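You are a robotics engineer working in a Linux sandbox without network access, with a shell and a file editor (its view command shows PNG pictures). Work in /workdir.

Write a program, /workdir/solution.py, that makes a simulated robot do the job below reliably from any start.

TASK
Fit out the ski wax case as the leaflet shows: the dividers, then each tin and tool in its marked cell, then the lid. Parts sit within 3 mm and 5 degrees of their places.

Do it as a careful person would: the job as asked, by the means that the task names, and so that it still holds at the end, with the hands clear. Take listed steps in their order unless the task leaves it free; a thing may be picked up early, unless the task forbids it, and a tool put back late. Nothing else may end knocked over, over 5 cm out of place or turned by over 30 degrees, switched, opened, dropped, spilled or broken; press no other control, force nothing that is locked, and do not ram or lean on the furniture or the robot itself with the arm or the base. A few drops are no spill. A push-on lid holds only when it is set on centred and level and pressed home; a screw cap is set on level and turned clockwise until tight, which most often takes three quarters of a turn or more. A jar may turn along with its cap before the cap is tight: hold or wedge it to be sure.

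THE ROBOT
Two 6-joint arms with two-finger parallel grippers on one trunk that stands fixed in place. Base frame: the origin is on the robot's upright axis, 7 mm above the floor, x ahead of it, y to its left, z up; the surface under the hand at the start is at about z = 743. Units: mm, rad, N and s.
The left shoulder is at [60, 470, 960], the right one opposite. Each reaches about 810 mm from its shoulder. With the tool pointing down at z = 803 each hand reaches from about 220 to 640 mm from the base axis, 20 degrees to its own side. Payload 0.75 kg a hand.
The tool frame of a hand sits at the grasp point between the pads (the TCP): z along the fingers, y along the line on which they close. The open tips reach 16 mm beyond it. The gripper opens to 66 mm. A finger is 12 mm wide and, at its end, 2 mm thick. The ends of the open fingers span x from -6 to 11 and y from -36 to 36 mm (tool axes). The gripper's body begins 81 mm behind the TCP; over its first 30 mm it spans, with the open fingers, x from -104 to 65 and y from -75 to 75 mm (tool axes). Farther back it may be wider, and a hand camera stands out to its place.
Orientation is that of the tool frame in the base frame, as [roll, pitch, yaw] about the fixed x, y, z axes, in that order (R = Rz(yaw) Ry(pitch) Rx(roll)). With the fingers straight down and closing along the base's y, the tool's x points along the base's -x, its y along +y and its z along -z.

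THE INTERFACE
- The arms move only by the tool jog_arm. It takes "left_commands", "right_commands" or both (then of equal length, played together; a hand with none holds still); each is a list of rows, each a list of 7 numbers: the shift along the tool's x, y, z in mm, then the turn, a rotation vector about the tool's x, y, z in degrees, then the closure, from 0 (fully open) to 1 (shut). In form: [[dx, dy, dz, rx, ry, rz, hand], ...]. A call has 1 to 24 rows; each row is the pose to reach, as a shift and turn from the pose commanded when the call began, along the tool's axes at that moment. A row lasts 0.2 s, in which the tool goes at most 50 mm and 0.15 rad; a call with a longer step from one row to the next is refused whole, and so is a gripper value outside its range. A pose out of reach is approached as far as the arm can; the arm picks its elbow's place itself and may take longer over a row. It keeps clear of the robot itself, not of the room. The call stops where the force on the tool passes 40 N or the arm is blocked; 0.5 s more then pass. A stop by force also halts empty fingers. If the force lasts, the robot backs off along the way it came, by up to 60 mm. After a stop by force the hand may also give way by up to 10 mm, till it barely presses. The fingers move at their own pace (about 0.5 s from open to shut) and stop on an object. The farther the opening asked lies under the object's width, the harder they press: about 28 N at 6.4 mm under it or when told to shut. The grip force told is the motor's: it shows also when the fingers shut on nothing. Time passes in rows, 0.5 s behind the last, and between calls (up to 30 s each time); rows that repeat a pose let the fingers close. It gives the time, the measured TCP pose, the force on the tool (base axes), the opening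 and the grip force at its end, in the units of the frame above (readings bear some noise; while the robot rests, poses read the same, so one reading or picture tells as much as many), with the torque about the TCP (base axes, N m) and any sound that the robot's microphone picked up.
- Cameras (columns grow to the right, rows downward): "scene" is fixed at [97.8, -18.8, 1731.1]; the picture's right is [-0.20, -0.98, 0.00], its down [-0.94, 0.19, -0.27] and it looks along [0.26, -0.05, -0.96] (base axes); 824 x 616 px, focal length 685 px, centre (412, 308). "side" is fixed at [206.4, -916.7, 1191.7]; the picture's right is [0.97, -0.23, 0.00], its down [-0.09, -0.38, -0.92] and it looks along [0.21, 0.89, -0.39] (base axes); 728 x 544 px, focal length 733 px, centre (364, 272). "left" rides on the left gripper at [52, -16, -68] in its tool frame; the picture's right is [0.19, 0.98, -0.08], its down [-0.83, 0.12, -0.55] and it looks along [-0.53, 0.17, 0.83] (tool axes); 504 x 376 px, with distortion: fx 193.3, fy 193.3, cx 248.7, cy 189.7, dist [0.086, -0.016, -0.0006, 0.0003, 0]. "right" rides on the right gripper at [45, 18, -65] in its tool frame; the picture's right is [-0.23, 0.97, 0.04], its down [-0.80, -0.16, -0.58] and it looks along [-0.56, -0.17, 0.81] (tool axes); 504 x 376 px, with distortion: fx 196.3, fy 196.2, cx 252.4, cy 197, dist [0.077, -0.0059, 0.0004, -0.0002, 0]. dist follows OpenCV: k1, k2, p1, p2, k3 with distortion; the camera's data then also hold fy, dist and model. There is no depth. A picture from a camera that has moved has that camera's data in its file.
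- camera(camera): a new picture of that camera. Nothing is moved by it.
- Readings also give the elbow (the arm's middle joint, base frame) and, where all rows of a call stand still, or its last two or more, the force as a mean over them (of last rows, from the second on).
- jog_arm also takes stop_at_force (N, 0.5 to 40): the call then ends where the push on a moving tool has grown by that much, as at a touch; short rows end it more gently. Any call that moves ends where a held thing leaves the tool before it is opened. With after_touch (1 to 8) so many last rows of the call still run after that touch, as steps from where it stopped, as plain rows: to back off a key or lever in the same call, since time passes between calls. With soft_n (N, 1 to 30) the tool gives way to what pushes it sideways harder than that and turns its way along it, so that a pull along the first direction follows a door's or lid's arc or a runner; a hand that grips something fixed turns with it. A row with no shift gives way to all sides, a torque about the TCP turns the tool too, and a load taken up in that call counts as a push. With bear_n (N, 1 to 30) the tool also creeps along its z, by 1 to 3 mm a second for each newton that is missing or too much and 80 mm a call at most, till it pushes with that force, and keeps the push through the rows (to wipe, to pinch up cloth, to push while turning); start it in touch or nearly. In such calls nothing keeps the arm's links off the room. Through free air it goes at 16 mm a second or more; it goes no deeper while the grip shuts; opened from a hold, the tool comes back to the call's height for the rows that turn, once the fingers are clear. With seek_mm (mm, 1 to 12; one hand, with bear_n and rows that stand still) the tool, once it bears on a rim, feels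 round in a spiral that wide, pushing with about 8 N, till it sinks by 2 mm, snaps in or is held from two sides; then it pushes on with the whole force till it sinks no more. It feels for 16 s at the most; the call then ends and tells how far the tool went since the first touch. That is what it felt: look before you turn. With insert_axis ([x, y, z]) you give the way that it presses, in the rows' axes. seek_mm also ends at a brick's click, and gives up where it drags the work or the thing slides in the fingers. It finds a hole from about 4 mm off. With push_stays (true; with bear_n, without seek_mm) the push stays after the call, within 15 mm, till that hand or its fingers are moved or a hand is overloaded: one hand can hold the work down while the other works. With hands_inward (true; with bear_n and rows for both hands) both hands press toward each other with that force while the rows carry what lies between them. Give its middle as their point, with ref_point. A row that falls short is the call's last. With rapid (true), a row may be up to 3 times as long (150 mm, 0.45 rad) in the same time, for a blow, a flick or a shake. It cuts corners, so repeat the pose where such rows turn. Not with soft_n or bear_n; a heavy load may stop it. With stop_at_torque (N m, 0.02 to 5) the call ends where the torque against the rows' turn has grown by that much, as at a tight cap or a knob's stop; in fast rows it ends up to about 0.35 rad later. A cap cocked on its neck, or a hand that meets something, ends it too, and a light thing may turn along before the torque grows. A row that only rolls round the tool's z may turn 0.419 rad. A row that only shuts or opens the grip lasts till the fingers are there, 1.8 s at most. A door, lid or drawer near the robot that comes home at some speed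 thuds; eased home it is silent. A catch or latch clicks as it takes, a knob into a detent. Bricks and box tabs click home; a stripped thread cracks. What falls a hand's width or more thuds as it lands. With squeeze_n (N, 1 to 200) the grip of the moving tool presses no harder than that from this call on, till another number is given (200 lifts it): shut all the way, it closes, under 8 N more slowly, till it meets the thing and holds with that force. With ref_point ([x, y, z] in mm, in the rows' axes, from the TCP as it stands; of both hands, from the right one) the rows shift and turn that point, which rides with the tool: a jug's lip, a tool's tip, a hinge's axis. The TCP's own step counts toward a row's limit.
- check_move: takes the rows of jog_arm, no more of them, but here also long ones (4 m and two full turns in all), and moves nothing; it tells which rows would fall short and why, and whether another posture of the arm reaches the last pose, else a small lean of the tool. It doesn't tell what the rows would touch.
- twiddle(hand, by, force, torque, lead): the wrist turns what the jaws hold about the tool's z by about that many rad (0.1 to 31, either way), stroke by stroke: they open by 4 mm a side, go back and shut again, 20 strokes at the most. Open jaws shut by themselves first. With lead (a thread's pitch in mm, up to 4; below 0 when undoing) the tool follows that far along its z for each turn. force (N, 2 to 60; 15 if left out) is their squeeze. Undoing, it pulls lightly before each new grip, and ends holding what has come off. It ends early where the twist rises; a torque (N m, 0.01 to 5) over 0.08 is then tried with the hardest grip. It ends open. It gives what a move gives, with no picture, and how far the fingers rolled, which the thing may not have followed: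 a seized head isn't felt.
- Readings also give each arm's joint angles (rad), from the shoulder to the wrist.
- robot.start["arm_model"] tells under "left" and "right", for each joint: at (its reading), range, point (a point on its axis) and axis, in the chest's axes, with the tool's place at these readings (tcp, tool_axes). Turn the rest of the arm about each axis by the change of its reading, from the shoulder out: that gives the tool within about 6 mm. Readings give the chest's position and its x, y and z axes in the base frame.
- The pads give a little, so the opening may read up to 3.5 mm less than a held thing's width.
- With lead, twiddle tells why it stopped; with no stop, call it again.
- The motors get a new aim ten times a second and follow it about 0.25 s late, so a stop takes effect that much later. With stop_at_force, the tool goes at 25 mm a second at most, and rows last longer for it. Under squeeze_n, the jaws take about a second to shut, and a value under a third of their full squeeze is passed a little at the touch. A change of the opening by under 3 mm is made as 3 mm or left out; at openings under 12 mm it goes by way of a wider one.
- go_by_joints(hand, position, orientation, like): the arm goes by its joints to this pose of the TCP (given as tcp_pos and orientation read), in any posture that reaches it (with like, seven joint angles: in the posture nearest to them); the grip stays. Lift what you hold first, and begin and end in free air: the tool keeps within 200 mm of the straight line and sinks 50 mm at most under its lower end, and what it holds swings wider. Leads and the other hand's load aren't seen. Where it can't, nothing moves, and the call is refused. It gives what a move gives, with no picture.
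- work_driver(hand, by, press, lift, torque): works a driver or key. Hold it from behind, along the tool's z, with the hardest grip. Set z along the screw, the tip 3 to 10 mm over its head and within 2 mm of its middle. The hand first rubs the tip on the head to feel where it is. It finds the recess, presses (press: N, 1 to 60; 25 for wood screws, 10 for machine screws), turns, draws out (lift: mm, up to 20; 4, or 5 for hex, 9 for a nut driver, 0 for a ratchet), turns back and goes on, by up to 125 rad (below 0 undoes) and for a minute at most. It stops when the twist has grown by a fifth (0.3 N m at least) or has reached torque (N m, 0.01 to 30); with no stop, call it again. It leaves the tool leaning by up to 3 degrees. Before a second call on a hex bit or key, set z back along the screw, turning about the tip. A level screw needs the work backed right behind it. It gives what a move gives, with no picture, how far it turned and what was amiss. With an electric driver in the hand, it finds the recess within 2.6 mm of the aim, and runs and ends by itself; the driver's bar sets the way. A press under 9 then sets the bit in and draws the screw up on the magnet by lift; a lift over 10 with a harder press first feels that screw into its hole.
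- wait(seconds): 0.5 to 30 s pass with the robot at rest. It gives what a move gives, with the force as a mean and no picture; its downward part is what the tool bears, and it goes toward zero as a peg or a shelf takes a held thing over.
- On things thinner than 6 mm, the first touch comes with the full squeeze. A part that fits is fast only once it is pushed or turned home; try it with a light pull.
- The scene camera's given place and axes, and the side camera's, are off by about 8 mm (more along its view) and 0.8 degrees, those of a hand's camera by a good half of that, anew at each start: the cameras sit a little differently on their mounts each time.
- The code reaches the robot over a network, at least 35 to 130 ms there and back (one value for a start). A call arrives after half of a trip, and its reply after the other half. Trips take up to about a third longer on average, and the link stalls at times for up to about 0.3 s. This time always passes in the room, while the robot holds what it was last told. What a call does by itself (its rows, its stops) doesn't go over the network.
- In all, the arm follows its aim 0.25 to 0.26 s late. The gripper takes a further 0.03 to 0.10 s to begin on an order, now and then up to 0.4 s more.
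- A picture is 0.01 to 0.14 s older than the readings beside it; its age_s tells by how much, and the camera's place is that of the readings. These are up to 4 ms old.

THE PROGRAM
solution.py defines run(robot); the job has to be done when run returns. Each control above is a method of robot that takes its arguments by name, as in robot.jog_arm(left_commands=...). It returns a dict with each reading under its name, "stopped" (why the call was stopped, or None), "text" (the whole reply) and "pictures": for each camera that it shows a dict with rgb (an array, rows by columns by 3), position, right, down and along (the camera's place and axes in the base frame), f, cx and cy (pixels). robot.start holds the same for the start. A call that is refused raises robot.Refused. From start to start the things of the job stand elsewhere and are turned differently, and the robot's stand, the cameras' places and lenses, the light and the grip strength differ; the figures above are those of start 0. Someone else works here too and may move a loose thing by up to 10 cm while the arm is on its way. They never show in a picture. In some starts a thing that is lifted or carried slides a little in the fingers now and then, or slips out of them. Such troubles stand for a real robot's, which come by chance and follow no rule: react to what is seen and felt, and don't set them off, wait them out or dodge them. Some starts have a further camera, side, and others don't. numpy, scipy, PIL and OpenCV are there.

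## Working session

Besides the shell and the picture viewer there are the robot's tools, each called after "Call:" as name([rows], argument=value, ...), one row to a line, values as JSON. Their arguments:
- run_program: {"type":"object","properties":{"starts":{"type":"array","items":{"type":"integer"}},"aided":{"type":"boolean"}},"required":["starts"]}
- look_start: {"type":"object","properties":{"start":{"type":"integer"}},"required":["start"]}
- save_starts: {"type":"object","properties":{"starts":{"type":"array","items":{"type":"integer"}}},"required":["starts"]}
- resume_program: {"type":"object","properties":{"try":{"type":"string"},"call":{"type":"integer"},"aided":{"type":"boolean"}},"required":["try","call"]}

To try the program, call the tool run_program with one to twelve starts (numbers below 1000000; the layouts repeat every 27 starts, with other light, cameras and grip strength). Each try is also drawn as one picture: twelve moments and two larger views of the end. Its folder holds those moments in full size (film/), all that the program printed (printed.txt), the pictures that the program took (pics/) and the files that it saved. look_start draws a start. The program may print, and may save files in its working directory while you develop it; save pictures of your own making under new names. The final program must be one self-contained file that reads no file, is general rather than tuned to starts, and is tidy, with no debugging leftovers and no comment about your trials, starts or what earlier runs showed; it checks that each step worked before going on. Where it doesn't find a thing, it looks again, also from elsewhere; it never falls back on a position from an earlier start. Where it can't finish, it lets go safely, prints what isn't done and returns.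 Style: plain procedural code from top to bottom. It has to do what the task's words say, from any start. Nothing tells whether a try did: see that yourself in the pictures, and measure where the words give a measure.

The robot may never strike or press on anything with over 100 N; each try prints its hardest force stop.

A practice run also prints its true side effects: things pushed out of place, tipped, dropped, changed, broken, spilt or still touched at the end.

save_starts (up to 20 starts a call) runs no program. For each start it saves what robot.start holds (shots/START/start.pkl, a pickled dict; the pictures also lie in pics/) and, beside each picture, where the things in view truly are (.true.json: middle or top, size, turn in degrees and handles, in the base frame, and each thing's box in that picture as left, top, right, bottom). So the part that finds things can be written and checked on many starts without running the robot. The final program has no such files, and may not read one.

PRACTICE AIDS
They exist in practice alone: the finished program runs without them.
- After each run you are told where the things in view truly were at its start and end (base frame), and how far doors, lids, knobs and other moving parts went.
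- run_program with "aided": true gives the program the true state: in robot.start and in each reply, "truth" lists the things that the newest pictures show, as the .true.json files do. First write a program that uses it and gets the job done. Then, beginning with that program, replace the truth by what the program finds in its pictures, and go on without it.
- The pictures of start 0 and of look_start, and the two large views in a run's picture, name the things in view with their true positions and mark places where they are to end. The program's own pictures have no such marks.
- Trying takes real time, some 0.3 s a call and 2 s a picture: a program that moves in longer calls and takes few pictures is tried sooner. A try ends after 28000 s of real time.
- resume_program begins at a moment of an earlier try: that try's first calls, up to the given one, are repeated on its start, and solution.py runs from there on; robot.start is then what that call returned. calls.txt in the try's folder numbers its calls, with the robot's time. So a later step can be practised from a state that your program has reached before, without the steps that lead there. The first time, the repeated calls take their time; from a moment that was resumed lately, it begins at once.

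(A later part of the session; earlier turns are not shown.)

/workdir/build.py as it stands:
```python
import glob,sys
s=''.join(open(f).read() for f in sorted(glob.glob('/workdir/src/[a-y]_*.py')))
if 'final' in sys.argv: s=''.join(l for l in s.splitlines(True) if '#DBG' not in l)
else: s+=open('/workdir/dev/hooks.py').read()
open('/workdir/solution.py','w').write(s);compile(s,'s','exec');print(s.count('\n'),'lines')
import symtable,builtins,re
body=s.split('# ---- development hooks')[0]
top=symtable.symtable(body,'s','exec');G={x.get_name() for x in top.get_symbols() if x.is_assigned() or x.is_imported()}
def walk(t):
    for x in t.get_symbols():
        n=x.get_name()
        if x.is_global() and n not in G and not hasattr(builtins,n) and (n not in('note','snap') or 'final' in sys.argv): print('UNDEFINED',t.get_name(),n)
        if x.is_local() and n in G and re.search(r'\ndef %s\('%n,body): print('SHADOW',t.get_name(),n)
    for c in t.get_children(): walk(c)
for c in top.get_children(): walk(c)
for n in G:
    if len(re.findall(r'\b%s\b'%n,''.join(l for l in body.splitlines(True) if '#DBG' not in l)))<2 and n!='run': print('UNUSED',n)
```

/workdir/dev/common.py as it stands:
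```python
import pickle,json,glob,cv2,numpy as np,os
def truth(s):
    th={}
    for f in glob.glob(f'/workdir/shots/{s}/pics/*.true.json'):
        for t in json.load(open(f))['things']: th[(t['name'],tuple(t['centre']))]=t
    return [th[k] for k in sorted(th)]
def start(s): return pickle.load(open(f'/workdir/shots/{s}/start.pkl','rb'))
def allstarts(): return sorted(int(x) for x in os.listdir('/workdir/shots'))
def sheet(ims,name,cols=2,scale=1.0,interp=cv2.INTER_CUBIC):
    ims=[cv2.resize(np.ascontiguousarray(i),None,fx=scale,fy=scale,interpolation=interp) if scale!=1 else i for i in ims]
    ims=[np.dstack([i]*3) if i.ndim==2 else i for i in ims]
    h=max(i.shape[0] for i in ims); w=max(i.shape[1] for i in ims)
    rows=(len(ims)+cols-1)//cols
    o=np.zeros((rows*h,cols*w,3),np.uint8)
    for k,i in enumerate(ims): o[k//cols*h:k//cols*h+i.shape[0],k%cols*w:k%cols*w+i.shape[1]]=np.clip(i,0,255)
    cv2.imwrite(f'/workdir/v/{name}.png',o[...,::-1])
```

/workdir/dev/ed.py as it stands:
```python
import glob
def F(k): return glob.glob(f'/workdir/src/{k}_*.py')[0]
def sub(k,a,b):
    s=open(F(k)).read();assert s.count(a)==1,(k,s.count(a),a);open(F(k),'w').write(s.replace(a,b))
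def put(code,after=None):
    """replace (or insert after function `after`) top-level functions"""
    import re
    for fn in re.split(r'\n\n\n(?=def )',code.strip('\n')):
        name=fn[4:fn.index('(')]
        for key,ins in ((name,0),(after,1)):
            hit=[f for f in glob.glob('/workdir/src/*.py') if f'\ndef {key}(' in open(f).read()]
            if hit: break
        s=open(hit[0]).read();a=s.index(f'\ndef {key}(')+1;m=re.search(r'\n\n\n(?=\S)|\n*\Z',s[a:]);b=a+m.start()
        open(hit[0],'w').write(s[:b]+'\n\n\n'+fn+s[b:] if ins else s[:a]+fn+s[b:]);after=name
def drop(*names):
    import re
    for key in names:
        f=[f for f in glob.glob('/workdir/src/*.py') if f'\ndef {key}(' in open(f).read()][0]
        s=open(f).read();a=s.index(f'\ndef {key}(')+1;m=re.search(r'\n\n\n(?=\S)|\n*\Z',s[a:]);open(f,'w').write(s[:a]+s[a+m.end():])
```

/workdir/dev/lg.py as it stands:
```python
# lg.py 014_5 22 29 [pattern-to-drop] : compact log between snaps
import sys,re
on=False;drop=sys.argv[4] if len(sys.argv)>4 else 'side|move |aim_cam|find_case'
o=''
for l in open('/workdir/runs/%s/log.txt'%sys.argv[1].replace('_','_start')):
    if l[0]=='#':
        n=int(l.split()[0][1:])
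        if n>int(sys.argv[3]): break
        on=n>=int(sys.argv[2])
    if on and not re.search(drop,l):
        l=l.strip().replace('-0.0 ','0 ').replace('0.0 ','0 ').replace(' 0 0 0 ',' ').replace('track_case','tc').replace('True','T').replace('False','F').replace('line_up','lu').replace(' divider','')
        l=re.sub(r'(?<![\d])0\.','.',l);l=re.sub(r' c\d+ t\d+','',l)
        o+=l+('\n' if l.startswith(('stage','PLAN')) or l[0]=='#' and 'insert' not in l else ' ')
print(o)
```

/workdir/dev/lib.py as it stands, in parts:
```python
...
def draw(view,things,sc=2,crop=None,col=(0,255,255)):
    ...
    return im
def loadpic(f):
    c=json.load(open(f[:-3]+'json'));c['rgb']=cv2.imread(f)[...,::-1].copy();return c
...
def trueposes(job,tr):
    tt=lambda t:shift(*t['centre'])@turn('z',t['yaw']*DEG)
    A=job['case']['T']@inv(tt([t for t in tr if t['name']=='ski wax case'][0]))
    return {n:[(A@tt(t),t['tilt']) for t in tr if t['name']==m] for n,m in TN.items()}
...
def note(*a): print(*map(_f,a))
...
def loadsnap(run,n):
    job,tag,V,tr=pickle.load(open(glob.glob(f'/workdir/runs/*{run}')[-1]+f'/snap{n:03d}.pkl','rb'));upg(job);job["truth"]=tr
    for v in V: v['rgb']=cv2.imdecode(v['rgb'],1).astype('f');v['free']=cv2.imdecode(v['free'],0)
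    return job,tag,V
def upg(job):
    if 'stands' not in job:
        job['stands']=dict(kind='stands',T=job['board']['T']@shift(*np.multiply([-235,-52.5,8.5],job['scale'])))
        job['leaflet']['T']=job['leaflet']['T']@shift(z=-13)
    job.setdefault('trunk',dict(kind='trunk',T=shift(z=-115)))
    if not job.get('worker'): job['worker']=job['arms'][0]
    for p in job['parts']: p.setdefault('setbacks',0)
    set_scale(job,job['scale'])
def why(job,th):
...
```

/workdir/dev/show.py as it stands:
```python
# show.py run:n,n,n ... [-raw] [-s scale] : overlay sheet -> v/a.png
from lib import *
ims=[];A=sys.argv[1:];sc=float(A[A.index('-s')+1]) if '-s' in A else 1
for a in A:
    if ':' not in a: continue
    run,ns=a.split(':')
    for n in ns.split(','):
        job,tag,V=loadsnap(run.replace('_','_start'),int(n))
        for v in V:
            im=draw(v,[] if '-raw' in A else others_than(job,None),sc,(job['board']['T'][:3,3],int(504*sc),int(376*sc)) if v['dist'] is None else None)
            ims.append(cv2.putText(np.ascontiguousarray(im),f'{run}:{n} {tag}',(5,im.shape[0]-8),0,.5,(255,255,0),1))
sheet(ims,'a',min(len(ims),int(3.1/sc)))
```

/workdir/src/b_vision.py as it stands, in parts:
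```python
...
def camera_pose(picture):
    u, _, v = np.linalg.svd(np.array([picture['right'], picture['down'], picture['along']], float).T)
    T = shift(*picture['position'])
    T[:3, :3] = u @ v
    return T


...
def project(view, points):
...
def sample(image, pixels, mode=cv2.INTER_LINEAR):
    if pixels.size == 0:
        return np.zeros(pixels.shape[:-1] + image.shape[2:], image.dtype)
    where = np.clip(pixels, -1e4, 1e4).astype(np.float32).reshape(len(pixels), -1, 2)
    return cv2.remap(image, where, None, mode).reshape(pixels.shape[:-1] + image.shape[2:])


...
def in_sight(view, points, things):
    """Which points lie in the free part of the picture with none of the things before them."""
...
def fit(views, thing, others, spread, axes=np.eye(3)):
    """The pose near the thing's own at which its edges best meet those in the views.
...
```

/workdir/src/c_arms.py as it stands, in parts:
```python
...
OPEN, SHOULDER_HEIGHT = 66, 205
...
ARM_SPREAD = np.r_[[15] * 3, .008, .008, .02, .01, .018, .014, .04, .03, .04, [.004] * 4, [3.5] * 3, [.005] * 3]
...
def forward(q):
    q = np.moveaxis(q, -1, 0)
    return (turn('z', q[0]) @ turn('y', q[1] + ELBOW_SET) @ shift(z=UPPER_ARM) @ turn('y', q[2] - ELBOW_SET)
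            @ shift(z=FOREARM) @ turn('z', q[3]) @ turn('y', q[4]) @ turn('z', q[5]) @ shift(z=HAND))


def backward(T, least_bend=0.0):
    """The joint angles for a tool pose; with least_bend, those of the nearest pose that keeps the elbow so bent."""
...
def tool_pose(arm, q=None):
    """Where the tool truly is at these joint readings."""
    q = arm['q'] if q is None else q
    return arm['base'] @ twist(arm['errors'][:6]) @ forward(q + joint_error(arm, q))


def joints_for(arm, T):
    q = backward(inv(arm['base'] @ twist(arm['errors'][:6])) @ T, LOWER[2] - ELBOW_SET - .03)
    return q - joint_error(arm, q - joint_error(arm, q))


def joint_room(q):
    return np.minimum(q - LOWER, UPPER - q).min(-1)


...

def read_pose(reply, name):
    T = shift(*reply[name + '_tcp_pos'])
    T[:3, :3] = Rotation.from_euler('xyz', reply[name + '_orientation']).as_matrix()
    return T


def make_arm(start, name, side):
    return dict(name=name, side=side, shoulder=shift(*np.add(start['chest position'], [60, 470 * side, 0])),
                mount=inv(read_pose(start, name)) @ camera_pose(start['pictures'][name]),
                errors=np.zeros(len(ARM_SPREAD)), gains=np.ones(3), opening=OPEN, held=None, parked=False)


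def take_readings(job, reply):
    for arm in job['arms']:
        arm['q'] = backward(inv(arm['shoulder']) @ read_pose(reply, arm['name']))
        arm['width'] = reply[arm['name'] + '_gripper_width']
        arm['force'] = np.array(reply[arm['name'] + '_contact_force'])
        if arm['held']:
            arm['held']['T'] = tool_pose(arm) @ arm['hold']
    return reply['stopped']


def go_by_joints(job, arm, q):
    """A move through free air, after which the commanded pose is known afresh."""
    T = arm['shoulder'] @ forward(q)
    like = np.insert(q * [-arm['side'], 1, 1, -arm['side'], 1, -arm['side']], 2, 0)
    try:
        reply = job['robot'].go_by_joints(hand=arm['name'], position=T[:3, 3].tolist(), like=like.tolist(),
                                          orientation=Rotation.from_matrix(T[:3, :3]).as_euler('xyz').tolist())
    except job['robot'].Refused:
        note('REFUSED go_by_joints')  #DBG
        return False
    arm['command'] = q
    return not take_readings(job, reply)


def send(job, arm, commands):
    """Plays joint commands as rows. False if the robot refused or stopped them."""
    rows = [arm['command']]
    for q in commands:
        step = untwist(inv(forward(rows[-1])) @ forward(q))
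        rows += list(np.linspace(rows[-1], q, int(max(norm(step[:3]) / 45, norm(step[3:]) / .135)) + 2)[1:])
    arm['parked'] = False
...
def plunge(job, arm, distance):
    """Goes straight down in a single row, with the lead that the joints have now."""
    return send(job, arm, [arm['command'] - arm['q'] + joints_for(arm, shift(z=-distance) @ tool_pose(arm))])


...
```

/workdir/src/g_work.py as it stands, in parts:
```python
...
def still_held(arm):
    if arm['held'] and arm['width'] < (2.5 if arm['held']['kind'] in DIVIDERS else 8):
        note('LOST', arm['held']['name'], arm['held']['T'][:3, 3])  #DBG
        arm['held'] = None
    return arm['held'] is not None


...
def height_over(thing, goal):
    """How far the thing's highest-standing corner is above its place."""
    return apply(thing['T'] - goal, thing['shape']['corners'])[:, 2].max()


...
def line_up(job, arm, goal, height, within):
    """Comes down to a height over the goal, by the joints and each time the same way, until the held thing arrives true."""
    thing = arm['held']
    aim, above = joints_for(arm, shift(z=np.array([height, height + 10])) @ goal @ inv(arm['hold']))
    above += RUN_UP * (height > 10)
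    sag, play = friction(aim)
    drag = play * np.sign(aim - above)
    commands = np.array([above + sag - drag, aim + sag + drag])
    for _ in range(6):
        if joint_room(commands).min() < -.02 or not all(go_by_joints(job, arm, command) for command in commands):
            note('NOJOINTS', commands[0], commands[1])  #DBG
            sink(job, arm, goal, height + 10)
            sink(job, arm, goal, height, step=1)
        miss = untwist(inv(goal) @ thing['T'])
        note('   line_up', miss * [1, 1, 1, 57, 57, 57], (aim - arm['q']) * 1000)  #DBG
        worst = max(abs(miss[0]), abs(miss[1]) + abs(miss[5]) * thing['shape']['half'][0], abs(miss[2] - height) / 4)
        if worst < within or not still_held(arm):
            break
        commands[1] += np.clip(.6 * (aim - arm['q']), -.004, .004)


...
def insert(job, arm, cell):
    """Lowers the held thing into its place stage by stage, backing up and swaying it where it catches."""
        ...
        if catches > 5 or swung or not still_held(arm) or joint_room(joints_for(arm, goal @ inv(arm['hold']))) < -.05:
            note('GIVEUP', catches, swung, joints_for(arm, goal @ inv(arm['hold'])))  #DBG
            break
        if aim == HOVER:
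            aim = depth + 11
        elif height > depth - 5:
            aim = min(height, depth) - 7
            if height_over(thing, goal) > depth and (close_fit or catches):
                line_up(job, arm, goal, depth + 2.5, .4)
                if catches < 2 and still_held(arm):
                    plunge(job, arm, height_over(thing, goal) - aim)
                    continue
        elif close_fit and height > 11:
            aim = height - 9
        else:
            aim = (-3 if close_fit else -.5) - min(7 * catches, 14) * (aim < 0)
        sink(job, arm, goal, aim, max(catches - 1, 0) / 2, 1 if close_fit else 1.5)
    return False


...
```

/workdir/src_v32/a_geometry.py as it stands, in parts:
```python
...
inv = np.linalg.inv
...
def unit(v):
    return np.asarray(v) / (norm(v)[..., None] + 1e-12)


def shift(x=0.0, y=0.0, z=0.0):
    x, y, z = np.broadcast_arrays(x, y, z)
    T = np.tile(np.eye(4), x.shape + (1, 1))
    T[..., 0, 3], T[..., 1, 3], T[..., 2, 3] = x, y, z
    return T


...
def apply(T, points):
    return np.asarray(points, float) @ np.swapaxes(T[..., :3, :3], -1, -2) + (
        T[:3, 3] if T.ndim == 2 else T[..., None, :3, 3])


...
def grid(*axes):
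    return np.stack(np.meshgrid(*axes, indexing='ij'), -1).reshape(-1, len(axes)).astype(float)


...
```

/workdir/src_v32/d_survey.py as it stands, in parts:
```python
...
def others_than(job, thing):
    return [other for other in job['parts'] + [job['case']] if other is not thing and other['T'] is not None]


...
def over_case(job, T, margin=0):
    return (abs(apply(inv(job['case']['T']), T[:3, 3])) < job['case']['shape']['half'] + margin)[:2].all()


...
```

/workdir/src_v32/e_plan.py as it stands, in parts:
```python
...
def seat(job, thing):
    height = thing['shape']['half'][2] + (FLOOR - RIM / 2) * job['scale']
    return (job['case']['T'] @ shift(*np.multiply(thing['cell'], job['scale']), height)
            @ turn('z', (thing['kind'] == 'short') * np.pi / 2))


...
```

```bash
cd /workdir/dev && cat > t.py <<'E'
import glob,re,numpy as np
np.set_printoptions(precision=2,suppress=True)
D={}
for d in sorted(glob.glob('/workdir/runs/016_start*')+glob.glob('/workdir/runs/019_start*')):
    seq=[];name=''
    for l in list(open(d+'/log.txt'))+['PLAN']:
        if l.startswith('PLAN'):
            if seq: D.setdefault(name,[]).append(np.array(seq))
            seq=[];name=l[6:].split(' ')[0]
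        if l.startswith('  stage'):
            v=[float(x) for x in re.findall(r'-?[\d.]+',l)]
            if v[2]<20 and v[0]>0 and abs(v[7])<1.5: h=dict(long=84,short=65,lid=80).get(name,0)/57;seq.append((v[3],v[4],v[8]*h))
for n in ('long','short','lid'):
    A=np.concatenate(D[n]);print(n,len(A),A.mean(0),A.std(0),'first',np.array([a[0] for a in D[n]]).std(0))
E
python t.py; grep -n "joint\|def \|orientation" mock.py | head -30
```

```text
long 59 [ 0.03 -0.   -0.04] [0.68 0.31 0.2 ] first [0.53 0.29 0.22]
short 56 [-0.03  0.09  0.06] [0.36 0.48 0.24] first [0.32 0.47 0.26]
lid 24 [ 0.23 -0.27 -0.01] [0.72 0.7  0.26] first [0.62 0.74 0.3 ]
5:def rgbof(c):
10:    def __init__(s,n,ev):
15:    def reply(s):
19:            r.update({n+'_tcp_pos':T[:3,3],n+'_orientation':Rotation.from_matrix(T[:3,:3]).as_euler('xyz'),n+'_gripper_width':a['width'],n+'_contact_force':[0,0,0]})
21:    def settle(s,p,tilt=None):
25:    def step(s,a,q,op):
30:            if lowest(p)<g-.3: a['q']=joints_for(a,shift(z=g-lowest(p))@T);p['T']=tool_pose(a)@a['hold']
44:    def jog_arm(s,**k):
49:    def go_by_joints(s,hand,position,orientation,like):
50:        a=s.w['arms'][hand=='right'];s.step(a,backward(inv(a['shoulder'])@read_pose({'_tcp_pos':position,'_orientation':orientation},'')),0 if a['held'] else a['width']);return s.reply()
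51:    def camera(s,camera):
82:    def c2(job):
```

```bash
cd /workdir/dev && cat > e.py <<'E'
from ed import *
drop('plunge')
put('''
def dip(job, arm, distance):
    """Goes a little way straight down by the joints, with the lead that they have now."""
    return go_by_joints(job, arm, arm['command'] - arm['q'] + joints_for(arm, shift(z=-distance) @ tool_pose(arm)))
''','move')
put('''
def make_arm(start, name, side):
    tool = shift(*start[name + '_tcp_pos'])
    tool[:3, :3] = Rotation.from_euler('xyz', start[name + '_orientation']).as_matrix()
    return dict(name=name, side=side, shoulder=shift(*np.add(start['chest position'], [60, 470 * side, 0])),
                signs=np.array([-side, 1, 1, -side, 1, -side]), mount=inv(tool) @ camera_pose(start['pictures'][name]),
                errors=np.zeros(len(ARM_SPREAD)), gains=np.ones(3), opening=OPEN, held=None, parked=False)


def take_readings(job, reply):
    """Notes each arm's state. The joint angles tell the tool's turn best, the TCP reading its place."""
    for arm in job['arms']:
        T = forward(np.delete(reply[arm['name'] + '_joint angles'], 2) * arm['signs'])
        T[:3, 3] = reply[arm['name'] + '_tcp_pos'] - arm['shoulder'][:3, 3]
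        arm['q'], arm['width'] = backward(T), reply[arm['name'] + '_gripper_width']
        arm['force'] = np.array(reply[arm['name'] + '_contact_force'])  #DBG
        if arm['held']:
            arm['held']['T'] = tool_pose(arm) @ arm['hold']
    return reply['stopped']


def go_by_joints(job, arm, q):
    """A move by the joints, after which the commanded pose is known afresh. False if it can't be made."""
    if joint_room(q) < -.02:
        return False
    T = arm['shoulder'] @ forward(q)
    try:
        reply = job['robot'].go_by_joints(hand=arm['name'], position=T[:3, 3].tolist(),
                                          orientation=Rotation.from_matrix(T[:3, :3]).as_euler('xyz').tolist(),
                                          like=np.insert(q * arm['signs'], 2, 0).tolist())
    except job['robot'].Refused:
        note('REFUSED go_by_joints')  #DBG
        return False
    arm['command'] = np.array(q)
    return not take_readings(job, reply)
''')
drop('read_pose')
sub('g',"""                line_up(job, arm, goal, depth + 2.5, .4)
                if catches < 2 and still_held(arm):
                    plunge(job, arm, height_over(thing, goal) - aim)
                    continue
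""","""                line_up(job, arm, goal, depth + 2, .45)
                dip(job, arm, 4)
""")
sub('g',"""max(catches - 1, 0) / 2, 1 if close_fit else 1.5)""","""catches / 2.5, .6 if close_fit else 1.5)""")
sub('g',"np.clip(.6 * (aim - arm['q']), -.004, .004)","np.clip(.4 * (aim - arm['q']), -.003, .003)")
s=open('mock.py').read()
s=s.replace("n+'_contact_force':[0,0,0]","n+'_contact_force':[0,0,0],n+'_joint angles':np.insert(a['q']*[-a['side'],1,1,-a['side'],1,-a['side']],2,0)");open('mock.py','w').write(s)
s=open('lib.py').read()
s=s.replace("def loadpic(f):","""def read_pose(reply, name):
    T = shift(*reply[name + '_tcp_pos']);T[:3, :3] = Rotation.from_euler('xyz', reply[name + '_orientation']).as_matrix();return T
def loadpic(f):""").replace("    for p in job['parts']: p.setdefault('setbacks',0)","    for p in job['parts']: p.setdefault('setbacks',0)\n    for a in job['arms']: a['signs']=np.array([-a['side'],1,1,-a['side'],1,-a['side']])");open('lib.py','w').write(s)
E
python e.py; cd ..; python build.py; cd dev; python mock.py 44 skip=12 | tail -3; python lg.py 019_22 74 86 'side|move |aim_cam|find_case|track_c' | cut -c1-300
```

```text
1720 lines
The case is fitted out and closed.
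[]
#74 last look T
gripped 32.40 33.65 [-.8 -.5 -2.1 0 0 -.0] held (.57 .55 .43) [.2 0 -.6 0 -.2 -.0] 32.40 #75 insert purple tin stage 75 0 72.84 [-2.1 -1.3 72.8 0 .1 -.1] [1.2 -1.4 2.5]
held (.70 .65 .62) [.1 0 -.3 0 -.1 -.0] 32.40 #76 insert purple tin stage 35.31 0 33.33 [-1.1 -1.6 33.2 -.3 .3 -.5] [1.4 -1.3 1.7]
held (.61 .55 .49) [-.1 .1 .2 0 -.2 .0] 32.40 #77 insert purple tin stage 17.31 0 15.90 [0 .2 15.9 0 -.1 -.1] [1.8 -1.7 1.6]
#78 insert purple tin stage -.50 0 -.88 [-.7 -.1 -.9 -.1 .1 .1] [.9 -1.4 1.5]
centre [-.3 .6 -.9] #79 placed purple tin F (.86 .87) [-1.9 -.1 -.5 .5 -1.4 -.2] 2.47 .96
#80 survey (.87 .94 .90 .72 .73 .52 .78)
PLAN (purple tin right 1.04 1 43.65 7.50 .00 [0 0 10.2])
refine purple tin 1 .92 .95 1.00 [-.2 .9 .3] 4.85 #81 pick purple tin T
#82 placed purple tin T (.86 .86) [2.8 .1 -.1 -.5 -1.8 -.1] 2.14 .97
#83 survey (.94 .90 .71 .79 .52 .78)
PLAN (red tin left 2.36 1 43.65 7.50 .00 [0 0 10.2])
refine red tin 1 .91 1.00 1.00 [-.7 .4 2.1] -.48 #84 pick red tin T
refine red tin 1 .87 1.00 1.00 [-.2 -.2 -.9] -1.39 #85 last look T
gripped 32.40 33.65 [-.2 .8 -.9 0 0 .0] held (.68 .66 .64) [.2 -.3 -.3 0 .2 .0] 32.40 #86 insert red tin stage 75 0 67.74 [-1.1 -3.6 67.2 -1.7 .7 .0] [-3.8 8.7 -.9]
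held (.77 .75 .60) [.1 -.1 -.5 0 0 .0] 32.40 
```

```bash
cd /workdir/dev && cat rel2.py; cat fin2.py; for s in 4 15 16 22; do grep "placed" ../runs/019_start$s/log.txt | grep -v "divider\|lid" | awk '{printf "%s:%s ", substr($5,1,3), $(NF-1)} END {print ""}'; done; python fin2.py 019
```

```text
import os;os.environ['OMP_NUM_THREADS']=os.environ['OPENBLAS_NUM_THREADS']='1'
from lib import *
def one(d):
    R=[];run_=d.split('/')[-1];ins=[]
    for l in open(d+'/log.txt'):
        w=l.split()
        if l[0]=='#':
            n=int(w[0][1:])
            if w[3]=='placed' and len(ins)>3 and w[4] not in('long','short','lid'):
                g=lambda job:[p for p in job['parts'] if p['name'].startswith(w[4])][0]
                jp,_,VP=loadsnap(run_,n);job,_,V=loadsnap(run_,n-1);th=g(job);arm=job['worker'];T=tool_pose(arm)
                bx=np.r_[unit(T[:2,0]),0];B=np.c_[bx,np.cross(bx,Z),Z]
                ref=(g(jp)['T']-seat(jp,g(jp)))[:3,3]@B;o=[ref]
                for k in (ins[0],ins[1],ins[2],ins[-1]):
                    H=pickle.load(open(d+'/snap%03d.pkl'%k,'rb'))[0]['worker']['hold']
                    o.append((T@H-seat(job,th))[:3,3]@B-ref)
                o.append((seat(job,th)-seat(jp,th))[:3,3]@B)
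                case,oth=filled_case(job);S=seat(job,th)
                C=fit(V[:1],case,oth,[1,1,1.5,.006,.006,.006]);o.append((C@inv(case['T'])@S-S)[:3,3]@B)
                o.append([arm['force'][2],np.arcsin(T[2,0])/DEG,0])
                R.append((th['kind']=='tin',np.array(o)))
            ins=ins+[n] if w[3]=='insert' else []
    return R
from multiprocessing import Pool
R=sum(Pool(2).map(one,sorted(glob.glob(f'/workdir/runs/{sys.argv[1]}_start*'))),[])
for tin in (True,False):
    A=np.array([o for t,o in R if t==tin]);print('tins' if tin else 'blocks',len(A))
    for nm,v in list(zip(('ref','hover','36','19','last','case before-after','case 6dof','force,lean'),A.transpose(1,0,2)))+[('36 6dof',A[:,2]-A[:,6]),('last 6dof',A[:,4]-A[:,6]),('36 after',A[:,2]+A[:,5])]: print(' ',nm,np.median(v,0),1.48*np.median(abs(v-np.median(v,0)),0),np.percentile(norm(v[:,:2]),[50,90,100]))
    print(np.corrcoef(np.c_[A[:,2],A[:,5,0],A[:,6],A[:,7,:2]].T)[[0,2]])
# fin2.py RUN: offsets of all parts in the last close view before the lid, vs when placed
import os;os.environ['OMP_NUM_THREADS']=os.environ['OPENBLAS_NUM_THREADS']='1'
from lib import *
for d in sorted(glob.glob(f'/workdir/runs/{sys.argv[1]}_start*'),key=lambda d:int(d.split('start')[1])):
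    ns=[int(l.split()[0][1:]) for l in open(d+'/log.txt') if 'placed flask' in l]
    if not ns: continue
    job,_,V=loadsnap(d.split('/')[-1],ns[-1]);o=[]
    for th in job['parts'][4:13]:
        S=seat(job,th);T=fit(V,th,others_than(job,th),[1.5,1.5,.3,.003,.003,.02]);a,b=norm((th['T']-S)[:2,3]),norm((T-S)[:2,3])
        o.append('%s %.1f'%(th['name'][:3],b)+('(was %.1f)'%a if abs(a-b)>.6 else ''))
    print(d.split('start')[1],*o)
whi:1.05 gre:1.22 blu:0.80 pur:0.77 red:0.84 yel:0.59 cor:0.79 bru:0.93 fla:0.56 
whi:0.41 gre:0.18 blu:1.01 pur:0.90 red:0.50 yel:0.37 bru:0.24 cor:0.37 fla:0.70 
whi:1.11 gre:0.94 blu:0.52 pur:0.82 red:0.51 yel:1.13 cor:1.36 bru:1.06 fla:0.36 
whi:1.24 gre:0.89 blu:1.07 pur:2.47 pur:2.14 red:0.74 yel:0.73 cor:0.53 bru:0.86 fla:1.12 
4 whi 2.4(was 1.0) gre 0.6 blu 0.8 pur 0.8 red 0.8 yel 0.4 cor 1.0 bru 0.9 fla 0.6
15 whi 1.1(was 0.4) gre 0.2 blu 1.1 pur 1.3 red 0.8 yel 0.6 cor 0.4 bru 0.6 fla 0.7
16 whi 1.1 gre 0.9 blu 0.6 pur 1.0 red 0.7 yel 1.3 cor 1.4 bru 0.7 fla 0.4
22 whi 2.6(was 1.2) gre 0.7 blu 0.9 pur 1.7 red 0.7 yel 0.7 cor 0.6 bru 1.6(was 0.9) fla 1.2
```

```bash
cd /workdir/dev && cat > trace.py <<'E'
# trace.py 019_22 white : offset of a seated part over later snaps
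from lib import *
for a in sys.argv[1:]:
    r,name=a.split(':');r=r.replace('_','_start');o=[]
    for l in open(f'/workdir/runs/{r}/log.txt'):
        if l[0]=='#' and ' placed ' in l and 'lid' not in l:
            n=int(l.split()[0][1:]);job,tag,V=loadsnap(r,n);th=[p for p in job['parts'] if p['name'].startswith(name)][0]
            if not over_case(job,th['T']): continue
            S=seat(job,th);oth=others_than(job,th)
            e=[(inv(S)@fit(v,th,oth,[1.5,1.5,.3,.003,.003,.02]))[:2,3] for v in [V]+[[x] for x in V]]
            try: tr=(inv(S)@trueposes(job,job['truth'])[th['name']][0][0])[:2,3]
            except Exception: tr=''
            note(a,n,tag[7:],*e,'true',tr)
E
python trace.py 019_22:white 019_4:white 019_22:purple
```

```text
019_22:white 55 white tin [-1.2 -0.4] [-1.2 -0.3] [-1.5 -0.3] true [-1.7 -0.1]
019_22:white 63 green tin [-1.0 -0.3] [-1.0 -0.5] [-1.5 0.0] true [-1.7 -0.1]
019_22:white 71 blue tin [-1.1 -0.3] [-1.0 -1.1] [-1.9 0.3] true [-1.7 -0.1]
019_22:white 79 purple tin [-1.0 -0.0] [-1.0 -0.1] [-1.2 0.3] true [-1.7 -0.1]
019_22:white 82 purple tin [-1.0 -0.0] [-1.2 -0.1] [-0.8 0.0] true [-1.7 -0.1]
019_22:white 90 red tin [-1.1 0.0] [-1.1 -0.0] [-0.9 0.3] true [-1.7 -0.1]
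019_22:white 107 yellow tin [2.3 -1.5] [2.3 -1.9] [1.2 -0.9] true [1.3 -2.1]
019_22:white 115 cork [2.1 -1.6] [1.8 -1.5] [2.2 -1.3] true [1.3 -2.1]
019_22:white 126 brush [2.0 -1.9] [1.6 -1.3] [1.9 -2.1] true [1.3 -2.1]
019_22:white 134 flask [2.0 -1.6] [1.3 -1.1] [2.1 -1.5] true [1.3 -2.1]
019_4:white 52 white tin [-0.1 -1.1] [-0.3 -1.4] [-0.3 -0.5] true [0.4 -1.7]
019_4:white 60 green tin [-0.1 -0.8] [-0.1 -1.0] [-0.3 -0.6] true [0.4 -1.7]
019_4:white 68 blue tin [0.0 -1.0] [-0.3 -2.3] [0.5 -1.1] true [0.4 -1.7]
019_4:white 76 purple tin [0.2 -0.9] [0.5 -1.0] [-0.1 -1.0] true [0.4 -1.7]
019_4:white 84 red tin [0.1 -1.0] [0.4 -1.5] [-0.2 -1.1] true [0.4 -1.7]
019_4:white 92 yellow tin [0.0 -0.9] [3.1 -3.7] [0.5 -0.8] true [0.4 -1.7]
019_4:white 100 cork [0.3 -0.8] [0.2 -0.6] [0.0 -1.1] true [0.4 -1.7]
019_4:white 108 brush [0.5 -1.0] [1.4 -1.5] [0.5 -1.0] true [0.4 -1.7]
019_4:white 116 flask [-0.2 -2.4] [-0.0 -1.0] [-0.2 -2.4] true [0.4 -1.7]
019_22:purple 79 purple tin [-1.8 -0.6] [-1.8 -0.6] [-1.7 -0.8] true [-2.8 -1.1]
019_22:purple 82 purple tin [-2.1 -0.8] [-1.9 -0.8] [-2.2 -0.8] true [-2.8 -1.1]
019_22:purple 90 red tin [-2.6 -0.9] [-2.7 -1.0] [-2.1 -1.0] true [-2.8 -1.1]
019_22:purple 107 yellow tin [-1.5 -1.1] [-1.6 -1.3] [-1.4 -0.8] true [-1.8 -1.1]
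019_22:purple 115 cork [-1.4 -0.7] [-1.1 -0.8] [-1.8 -0.8] true [-1.8 -1.1]
019_22:purple 126 brush [-1.4 -1.1] [-0.8 -1.5] [-1.4 -1.0] true [-1.8 -1.1]
019_22:purple 134 flask [-1.5 -0.8] [1.9 0.4] [-1.4 -0.8] true [-1.8 -1.1]
```

```bash
cd /workdir/dev && python lg.py 019_22 91 107 'side|move |aim_cam|find_case|track_c' | cut -c1-260; python show.py 019_22:94,99,100,103,104
```

```text
#91 survey (.90 .72 .79 .51 .78)
PLAN (yellow tin left 1.47 1 43.65 7.50 .00 [0 0 10.2])
refine yellow tin 1 .99 1.00 1.00 [1.0 .1 -.3] -.42 #92 pick yellow tin T
refine yellow tin 1 .96 .99 1.00 [.2 -.1 -.3] -.74 #93 last look T
gripped 32.40 33.65 [-.2 .9 -2.1 0 0 -.0] STOPPED jog_arm stopped in row 6 (left hand): the held thing left the tool; the commanded pose is now the measured one TEXT stopped in row 6 (left hand): the held thing left the tool; the commanded pose is now the meas
refine yellow tin 1 .81 1.00 1.00 [.5 .1 -.4] -1.08 #95 ends yellow tin (.37 .36)
PLAN (yellow tin left 12.52 2 47.65 67.50 .00 [0 0 10.2])
refine yellow tin 1 1.00 .93 1.00 [.8 .8 -.7] -1.76 #96 pick yellow tin T
refine yellow tin 1 1.00 .99 1.00 [.3 .1 -.2] -2.03 #97 last look T
gripped 32.20 33.65 [-.2 -1.8 -.2 0 0 .0] held (.39 .40 .32 .29 .44 .49 .41 .27) [-7.9 .2 7.7 0 -9.0 -.0] 30.50 #98 down yellow tin
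held (.73 .72 .82) [-2.3 .1 3.5 0 7.0 .0] 30.50 #99 down yellow tin
refine yellow tin 1 .87 1.00 .77 [-1.2 -1.8 -.7] -.82 #100 survey (.90 .77 .73 .53 .75)
PLAN (yellow tin left 3.48 1 43.65 7.50 .00 [0 0 16.2])
refine yellow tin 1 .97 .99 1.00 [1.5 3.7 -2.5] -3.02 #101 pick yellow tin T
refine yellow tin 1 .98 1.00 1.00 [-.1 .4 -.0] -3.04 #102 last look T
gripped 32.40 33.65 [.6 1.3 -.7 0 0 -.0] held (.62 .62 .78) [.4 0 -2.3 -.1 -.1 -.0] 32.40 #103 insert yellow tin stage 75 0 74.31 [-.9 -2.2 74.3 .1 0 .1] [-4.1 9.9 -1.1]
held (.76 .74 .74) [-.1 -.2 .4 0 -.2 .0] 32.40 #104 insert yellow tin stage 35.31 0 30.60 [-.7 -1.6 30.4 -.7 .1 -.1] [1.2 -.2 1.0]
held (.69 .66 .68) [-.1 -.1 .8 0 .2 .0] 32.40 #105 insert yellow tin stage 17.31 0 13.32 [-1.4 -1.2 13.1 -.4 .5 .2] [-.9 .8 1.0]
#106 insert yellow tin stage -.50 0 -.96 [.6 -.7 -1.0 0 -.2 -.4] [.5 -1.5 2.7]
centre [-.9 0 -1.0] lu [-.8 0 0 -.1 .2 .1] [-.5 -3.1 3.3 -2.0 -3.4 1.7] lu [-.7 -.4 .7 0 .1 -.2] [-.3 3.6 -7.1 -1.6 3.6 -2.7] lu [.3 -.2 .3 -.1 -.1 .2] [-.1 -2.0 2.7 1.7 -2.0 2.4] #107 placed yellow tin T (.86 .84) [.9 -.2 .2 .3 -.9 .3] .73 .93
```

View /workdir/v/a.png

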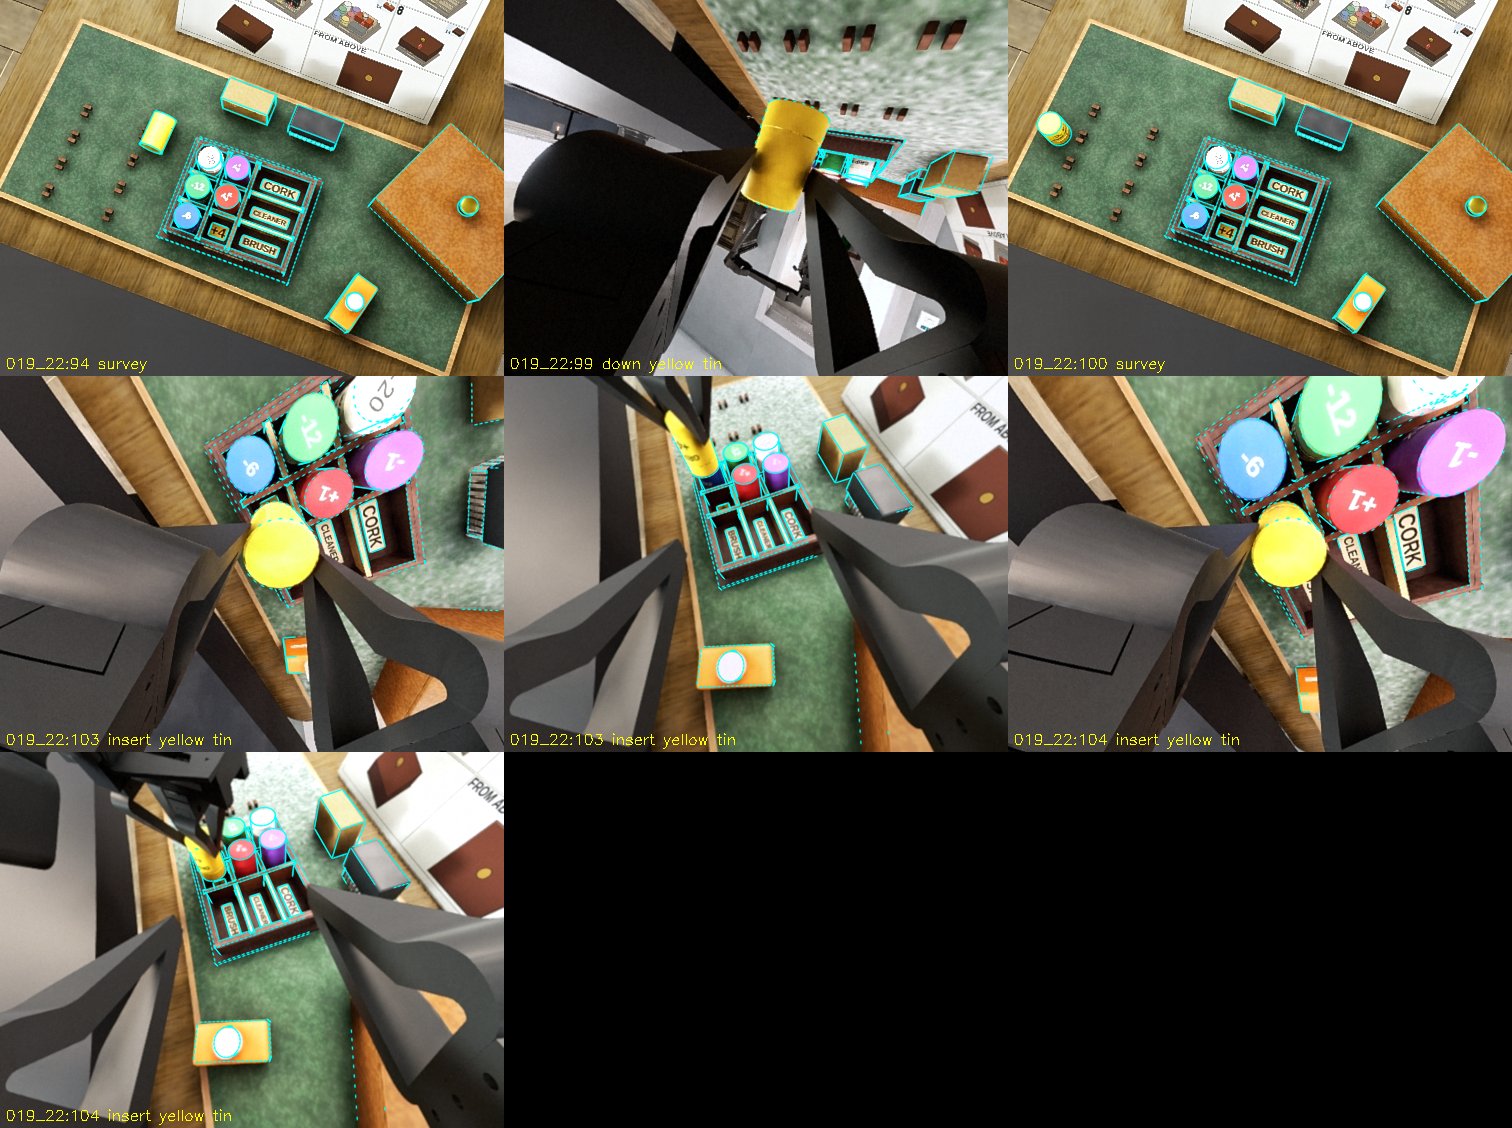

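```bash
cd /workdir/dev && cat > t.py <<'E'
from lib import *
ims=[]
for d in sorted(glob.glob('/workdir/runs/01[3-9]_start*')):
  k=0
  for l in open(d+'/log.txt'):
    if l[0]=='#' and ' ends ' in l:
        n=int(l.split()[0][1:]);job,tag,V=loadsnap(d.split('/')[-1],n);t=[p for p in job['parts'] if p['name']==tag[5:]][0];print(d[-11:],l.strip())
        if k!=tag:
          for v in V: ims.append(draw(v,[],4,(t['T'][:3,3],250,250)))
        k=tag
sheet(ims,'a',6)
E
python t.py
```

```text
014_start21 #38 c237 t416 ends blue tin (0.80 0.37)
014_start21 #47 c277 t481 ends blue tin (0.80 0.32)
014_start21 #56 c319 t548 ends blue tin (0.80 0.34)
014_start21 #62 c351 t601 ends blue tin (0.69 0.29)
016_start22 #84 c593 t1074 ends green tin (0.35 0.61)
016_start22 #87 c607 t1104 ends green tin (0.62 0.36)
016_start22 #90 c620 t1130 ends green tin (0.63 0.36)
016_start22 #99 c661 t1199 ends green tin (0.64 0.36)
016_start22 #102 c674 t1227 ends green tin (0.60 0.35)
016_start22 #116 c749 t1350 ends purple tin (0.15 0.89)
016_start22 #127 c799 t1431 ends purple tin (0.09 0.91)
016_start22 #144 c864 t1570 ends purple tin (0.90 0.03)
016_start22 #154 c900 t1680 ends purple tin (0.03 0.90)
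016_start22 #164 c932 t1776 ends purple tin (0.15 0.42)Traceback (most recent call last):
  File "/workdir/dev/t.py", line 5, in <module>
    for l in open(d+'/log.txt'):
             ~~~~^^^^^^^^^^^^^^
FileNotFoundError: [Errno 2] No such file or directory: '/workdir/runs/017_start22/log.txt'
```

View /workdir/v/a.png

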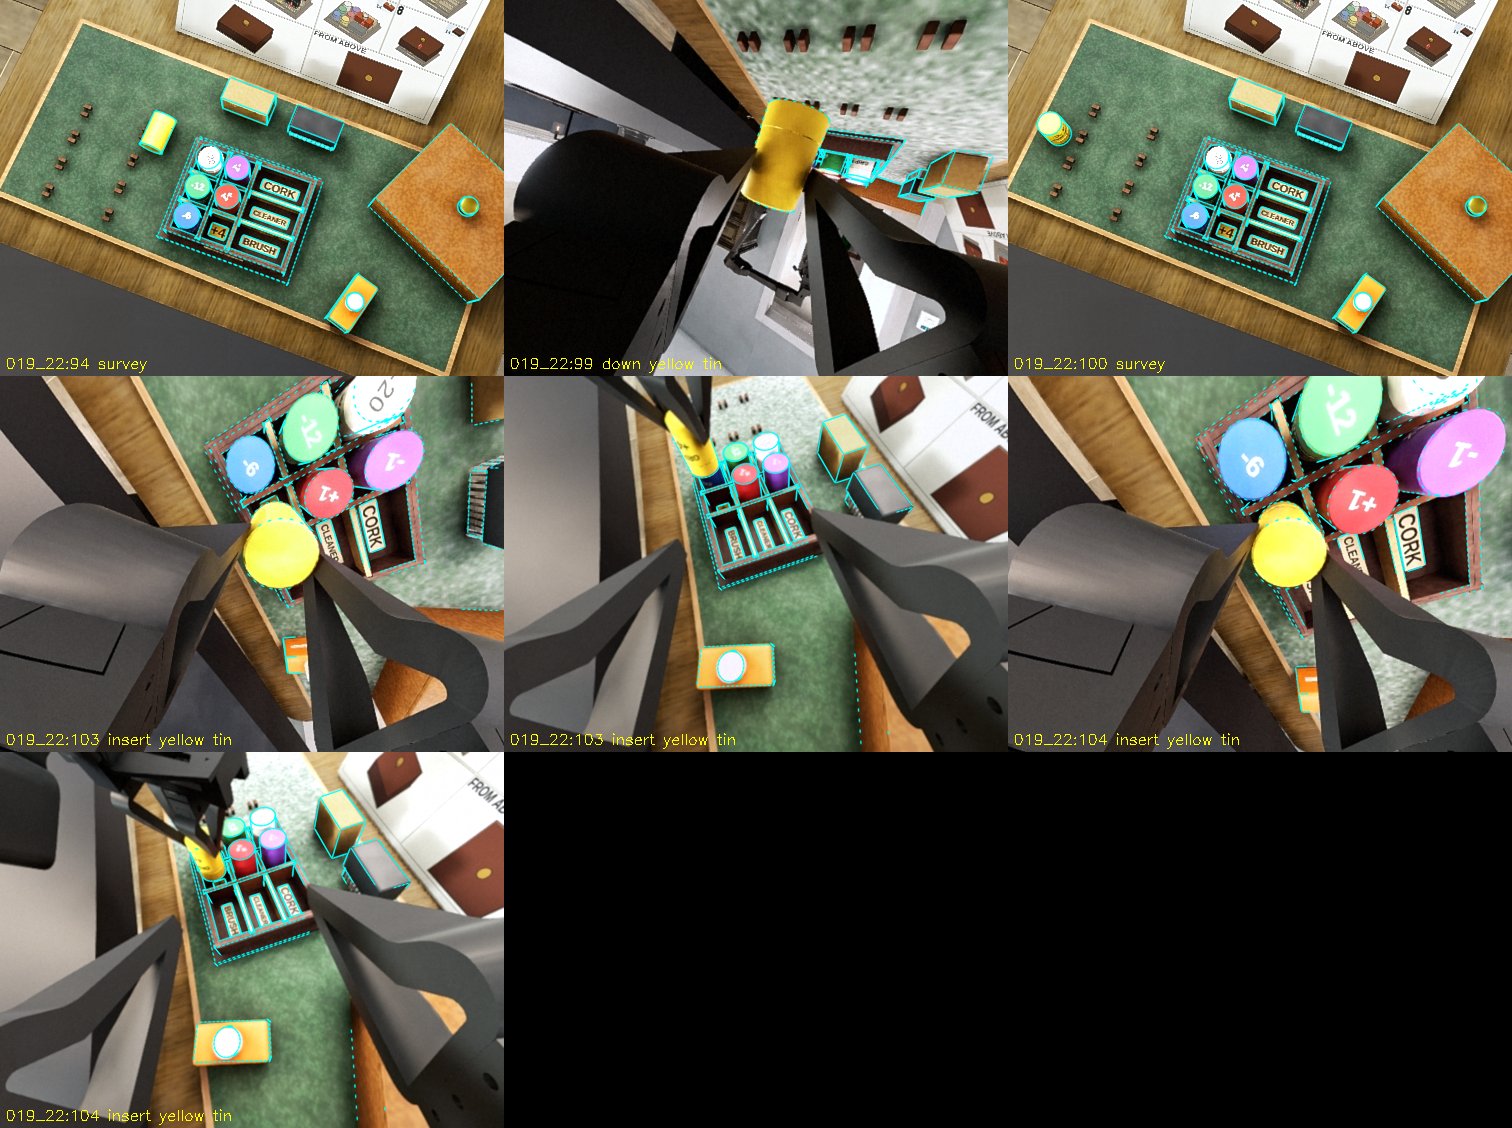

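```bash
cd /workdir/dev && sed -i 's/01\[3-9\]/01[34569]/' t.py && python t.py | tail -1
```

```text
019_start22 #95 c569 t813 ends yellow tin (0.37 0.36)
```

View /workdir/v/a.png

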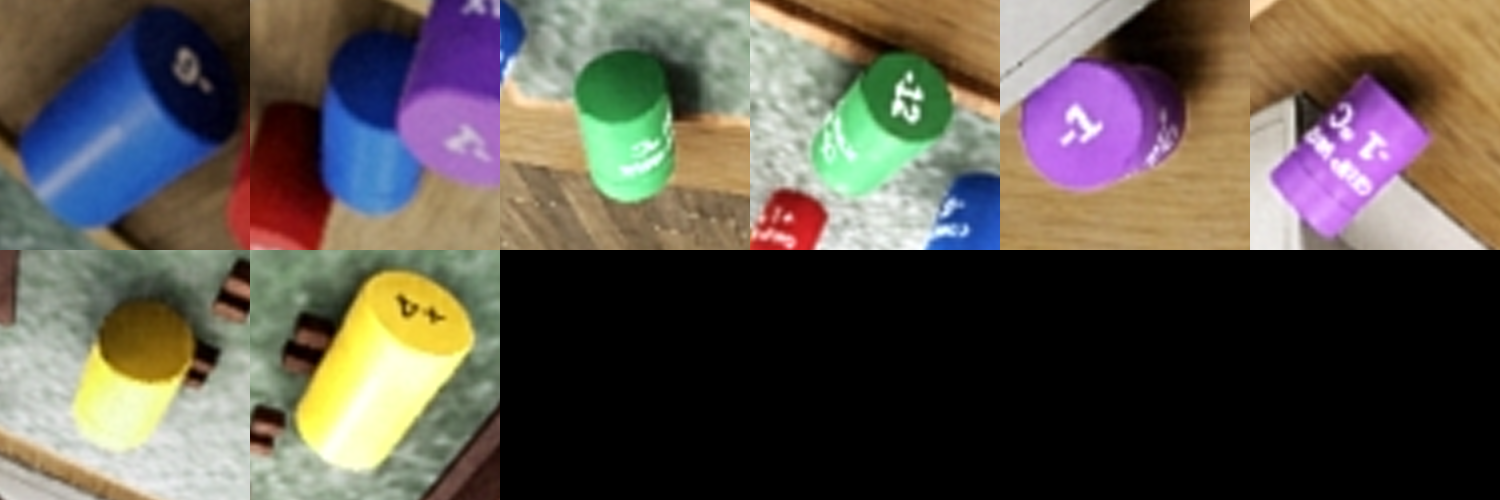

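```bash
cd /workdir/dev && cat > t.py <<'E'
from lib import *
def print_on(job, views, thing, end):
    spots = grid(*[np.linspace(-8, 8, 13)] * 2, [end * (thing['shape']['half'][2] + .3)])
    points, found = apply(thing['T'], spots), []
    for view in views:
        seen = in_sight(view, points, others_than(job, thing))
        if seen.mean() > .9 and end * thing['T'][:3, 2] @ unit(view['T'][:3, 3] - points[0]) > .25:
            rgb = sample(cv2.GaussianBlur(view['rgb'], (0, 0), .6), project(view, points[seen]))
            shading = spots[seen] @ np.linalg.lstsq(spots[seen], rgb, rcond=None)[0]
            found.append(((rgb - shading).std(0).max(),rgb.max(1).mean()))
    return found
D={}
for d in sorted(glob.glob('/workdir/runs/01[4569]_start*')):
  for l in open(d+'/log.txt'):
    if l[0]=='#' and (' ends ' in l or ' pick ' in l and 'tin True' in l):
        n=int(l.split()[0][1:]);job,tag,V=loadsnap(d.split('/')[-1],n);t=[p for p in job['parts'] if p['name']==tag[5:]][0]
        if 'ends' in l: note(d[-11:],n,tag,print_on(job,V,t,1),print_on(job,V,t,-1))
        elif t['T'][2,2]>.9:
            f=print_on(job,V,t,1)
            if f: D.setdefault(t['name'],[]).append((round(max(f)[0],1),int(max(f)[1]),d[14:].replace('start','')+':%d'%n))
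for k in D: print(k,len(D[k]),*[_ for _ in ['%.1f/%d %s'%x for x in sorted(D[k])[:4]]],sep=' | ')
E
python t.py
```

```text
014_start21 38 ends blue tin ((31.17 44.32)) ()
014_start21 47 ends blue tin ((31.36 44.81)) ()
014_start21 56 ends blue tin ((32.61 46.23)) ()
014_start21 62 ends blue tin ((41.53 119.70)) ((1.07 47.07))
016_start22 84 ends green tin ((48.20 150.00)) ((2.81 100.33))
016_start22 87 ends green tin ((43.12 143.56)) ((2.84 97.13))
016_start22 90 ends green tin ((46.43 151.94)) ((3.55 96.88))
016_start22 99 ends green tin ((48.08 149.18)) ((2.87 103.42))
016_start22 102 ends green tin ((44.91 141.07)) ((2.79 101.42))
016_start22 116 ends purple tin ((40.17 161.71)) ()
016_start22 127 ends purple tin ((35.31 153.20)) ((4.69 217.67))
016_start22 144 ends purple tin ((37.22 172.46)) ((7.19 238.35))
016_start22 154 ends purple tin ((38.89 111.73)) ((0.97 235.38))
016_start22 164 ends purple tin ((35.54 249.24)) ()
019_start22 95 ends yellow tin ((2.80 106.10)) ((28.08 219.48))
white tin | 37 | 20.9/244 015_4:51 | 23.6/240 015_14:43 | 23.6/241 015_4:61 | 23.7/242 015_4:91
green tin | 39 | 12.9/254 015_26:77 | 13.1/205 016_15:51 | 13.8/218 014_13:47 | 14.4/206 019_15:60
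blue tin | 36 | 19.8/254 014_8:55 | 21.6/242 016_15:70 | 32.1/240 015_14:65 | 35.8/218 016_20:70
purple tin | 44 | 7.5/255 015_26:85 | 10.2/255 015_4:94 | 12.0/255 019_4:70 | 19.1/254 019_22:81
red tin | 36 | 20.5/254 015_4:102 | 20.7/254 019_4:78 | 23.8/233 016_20:80 | 24.7/242 015_6:73
yellow tin | 38 | 2.8/255 019_22:101 | 31.2/171 014_21:87 | 31.6/199 016_19:82 | 31.6/240 016_25:99
```

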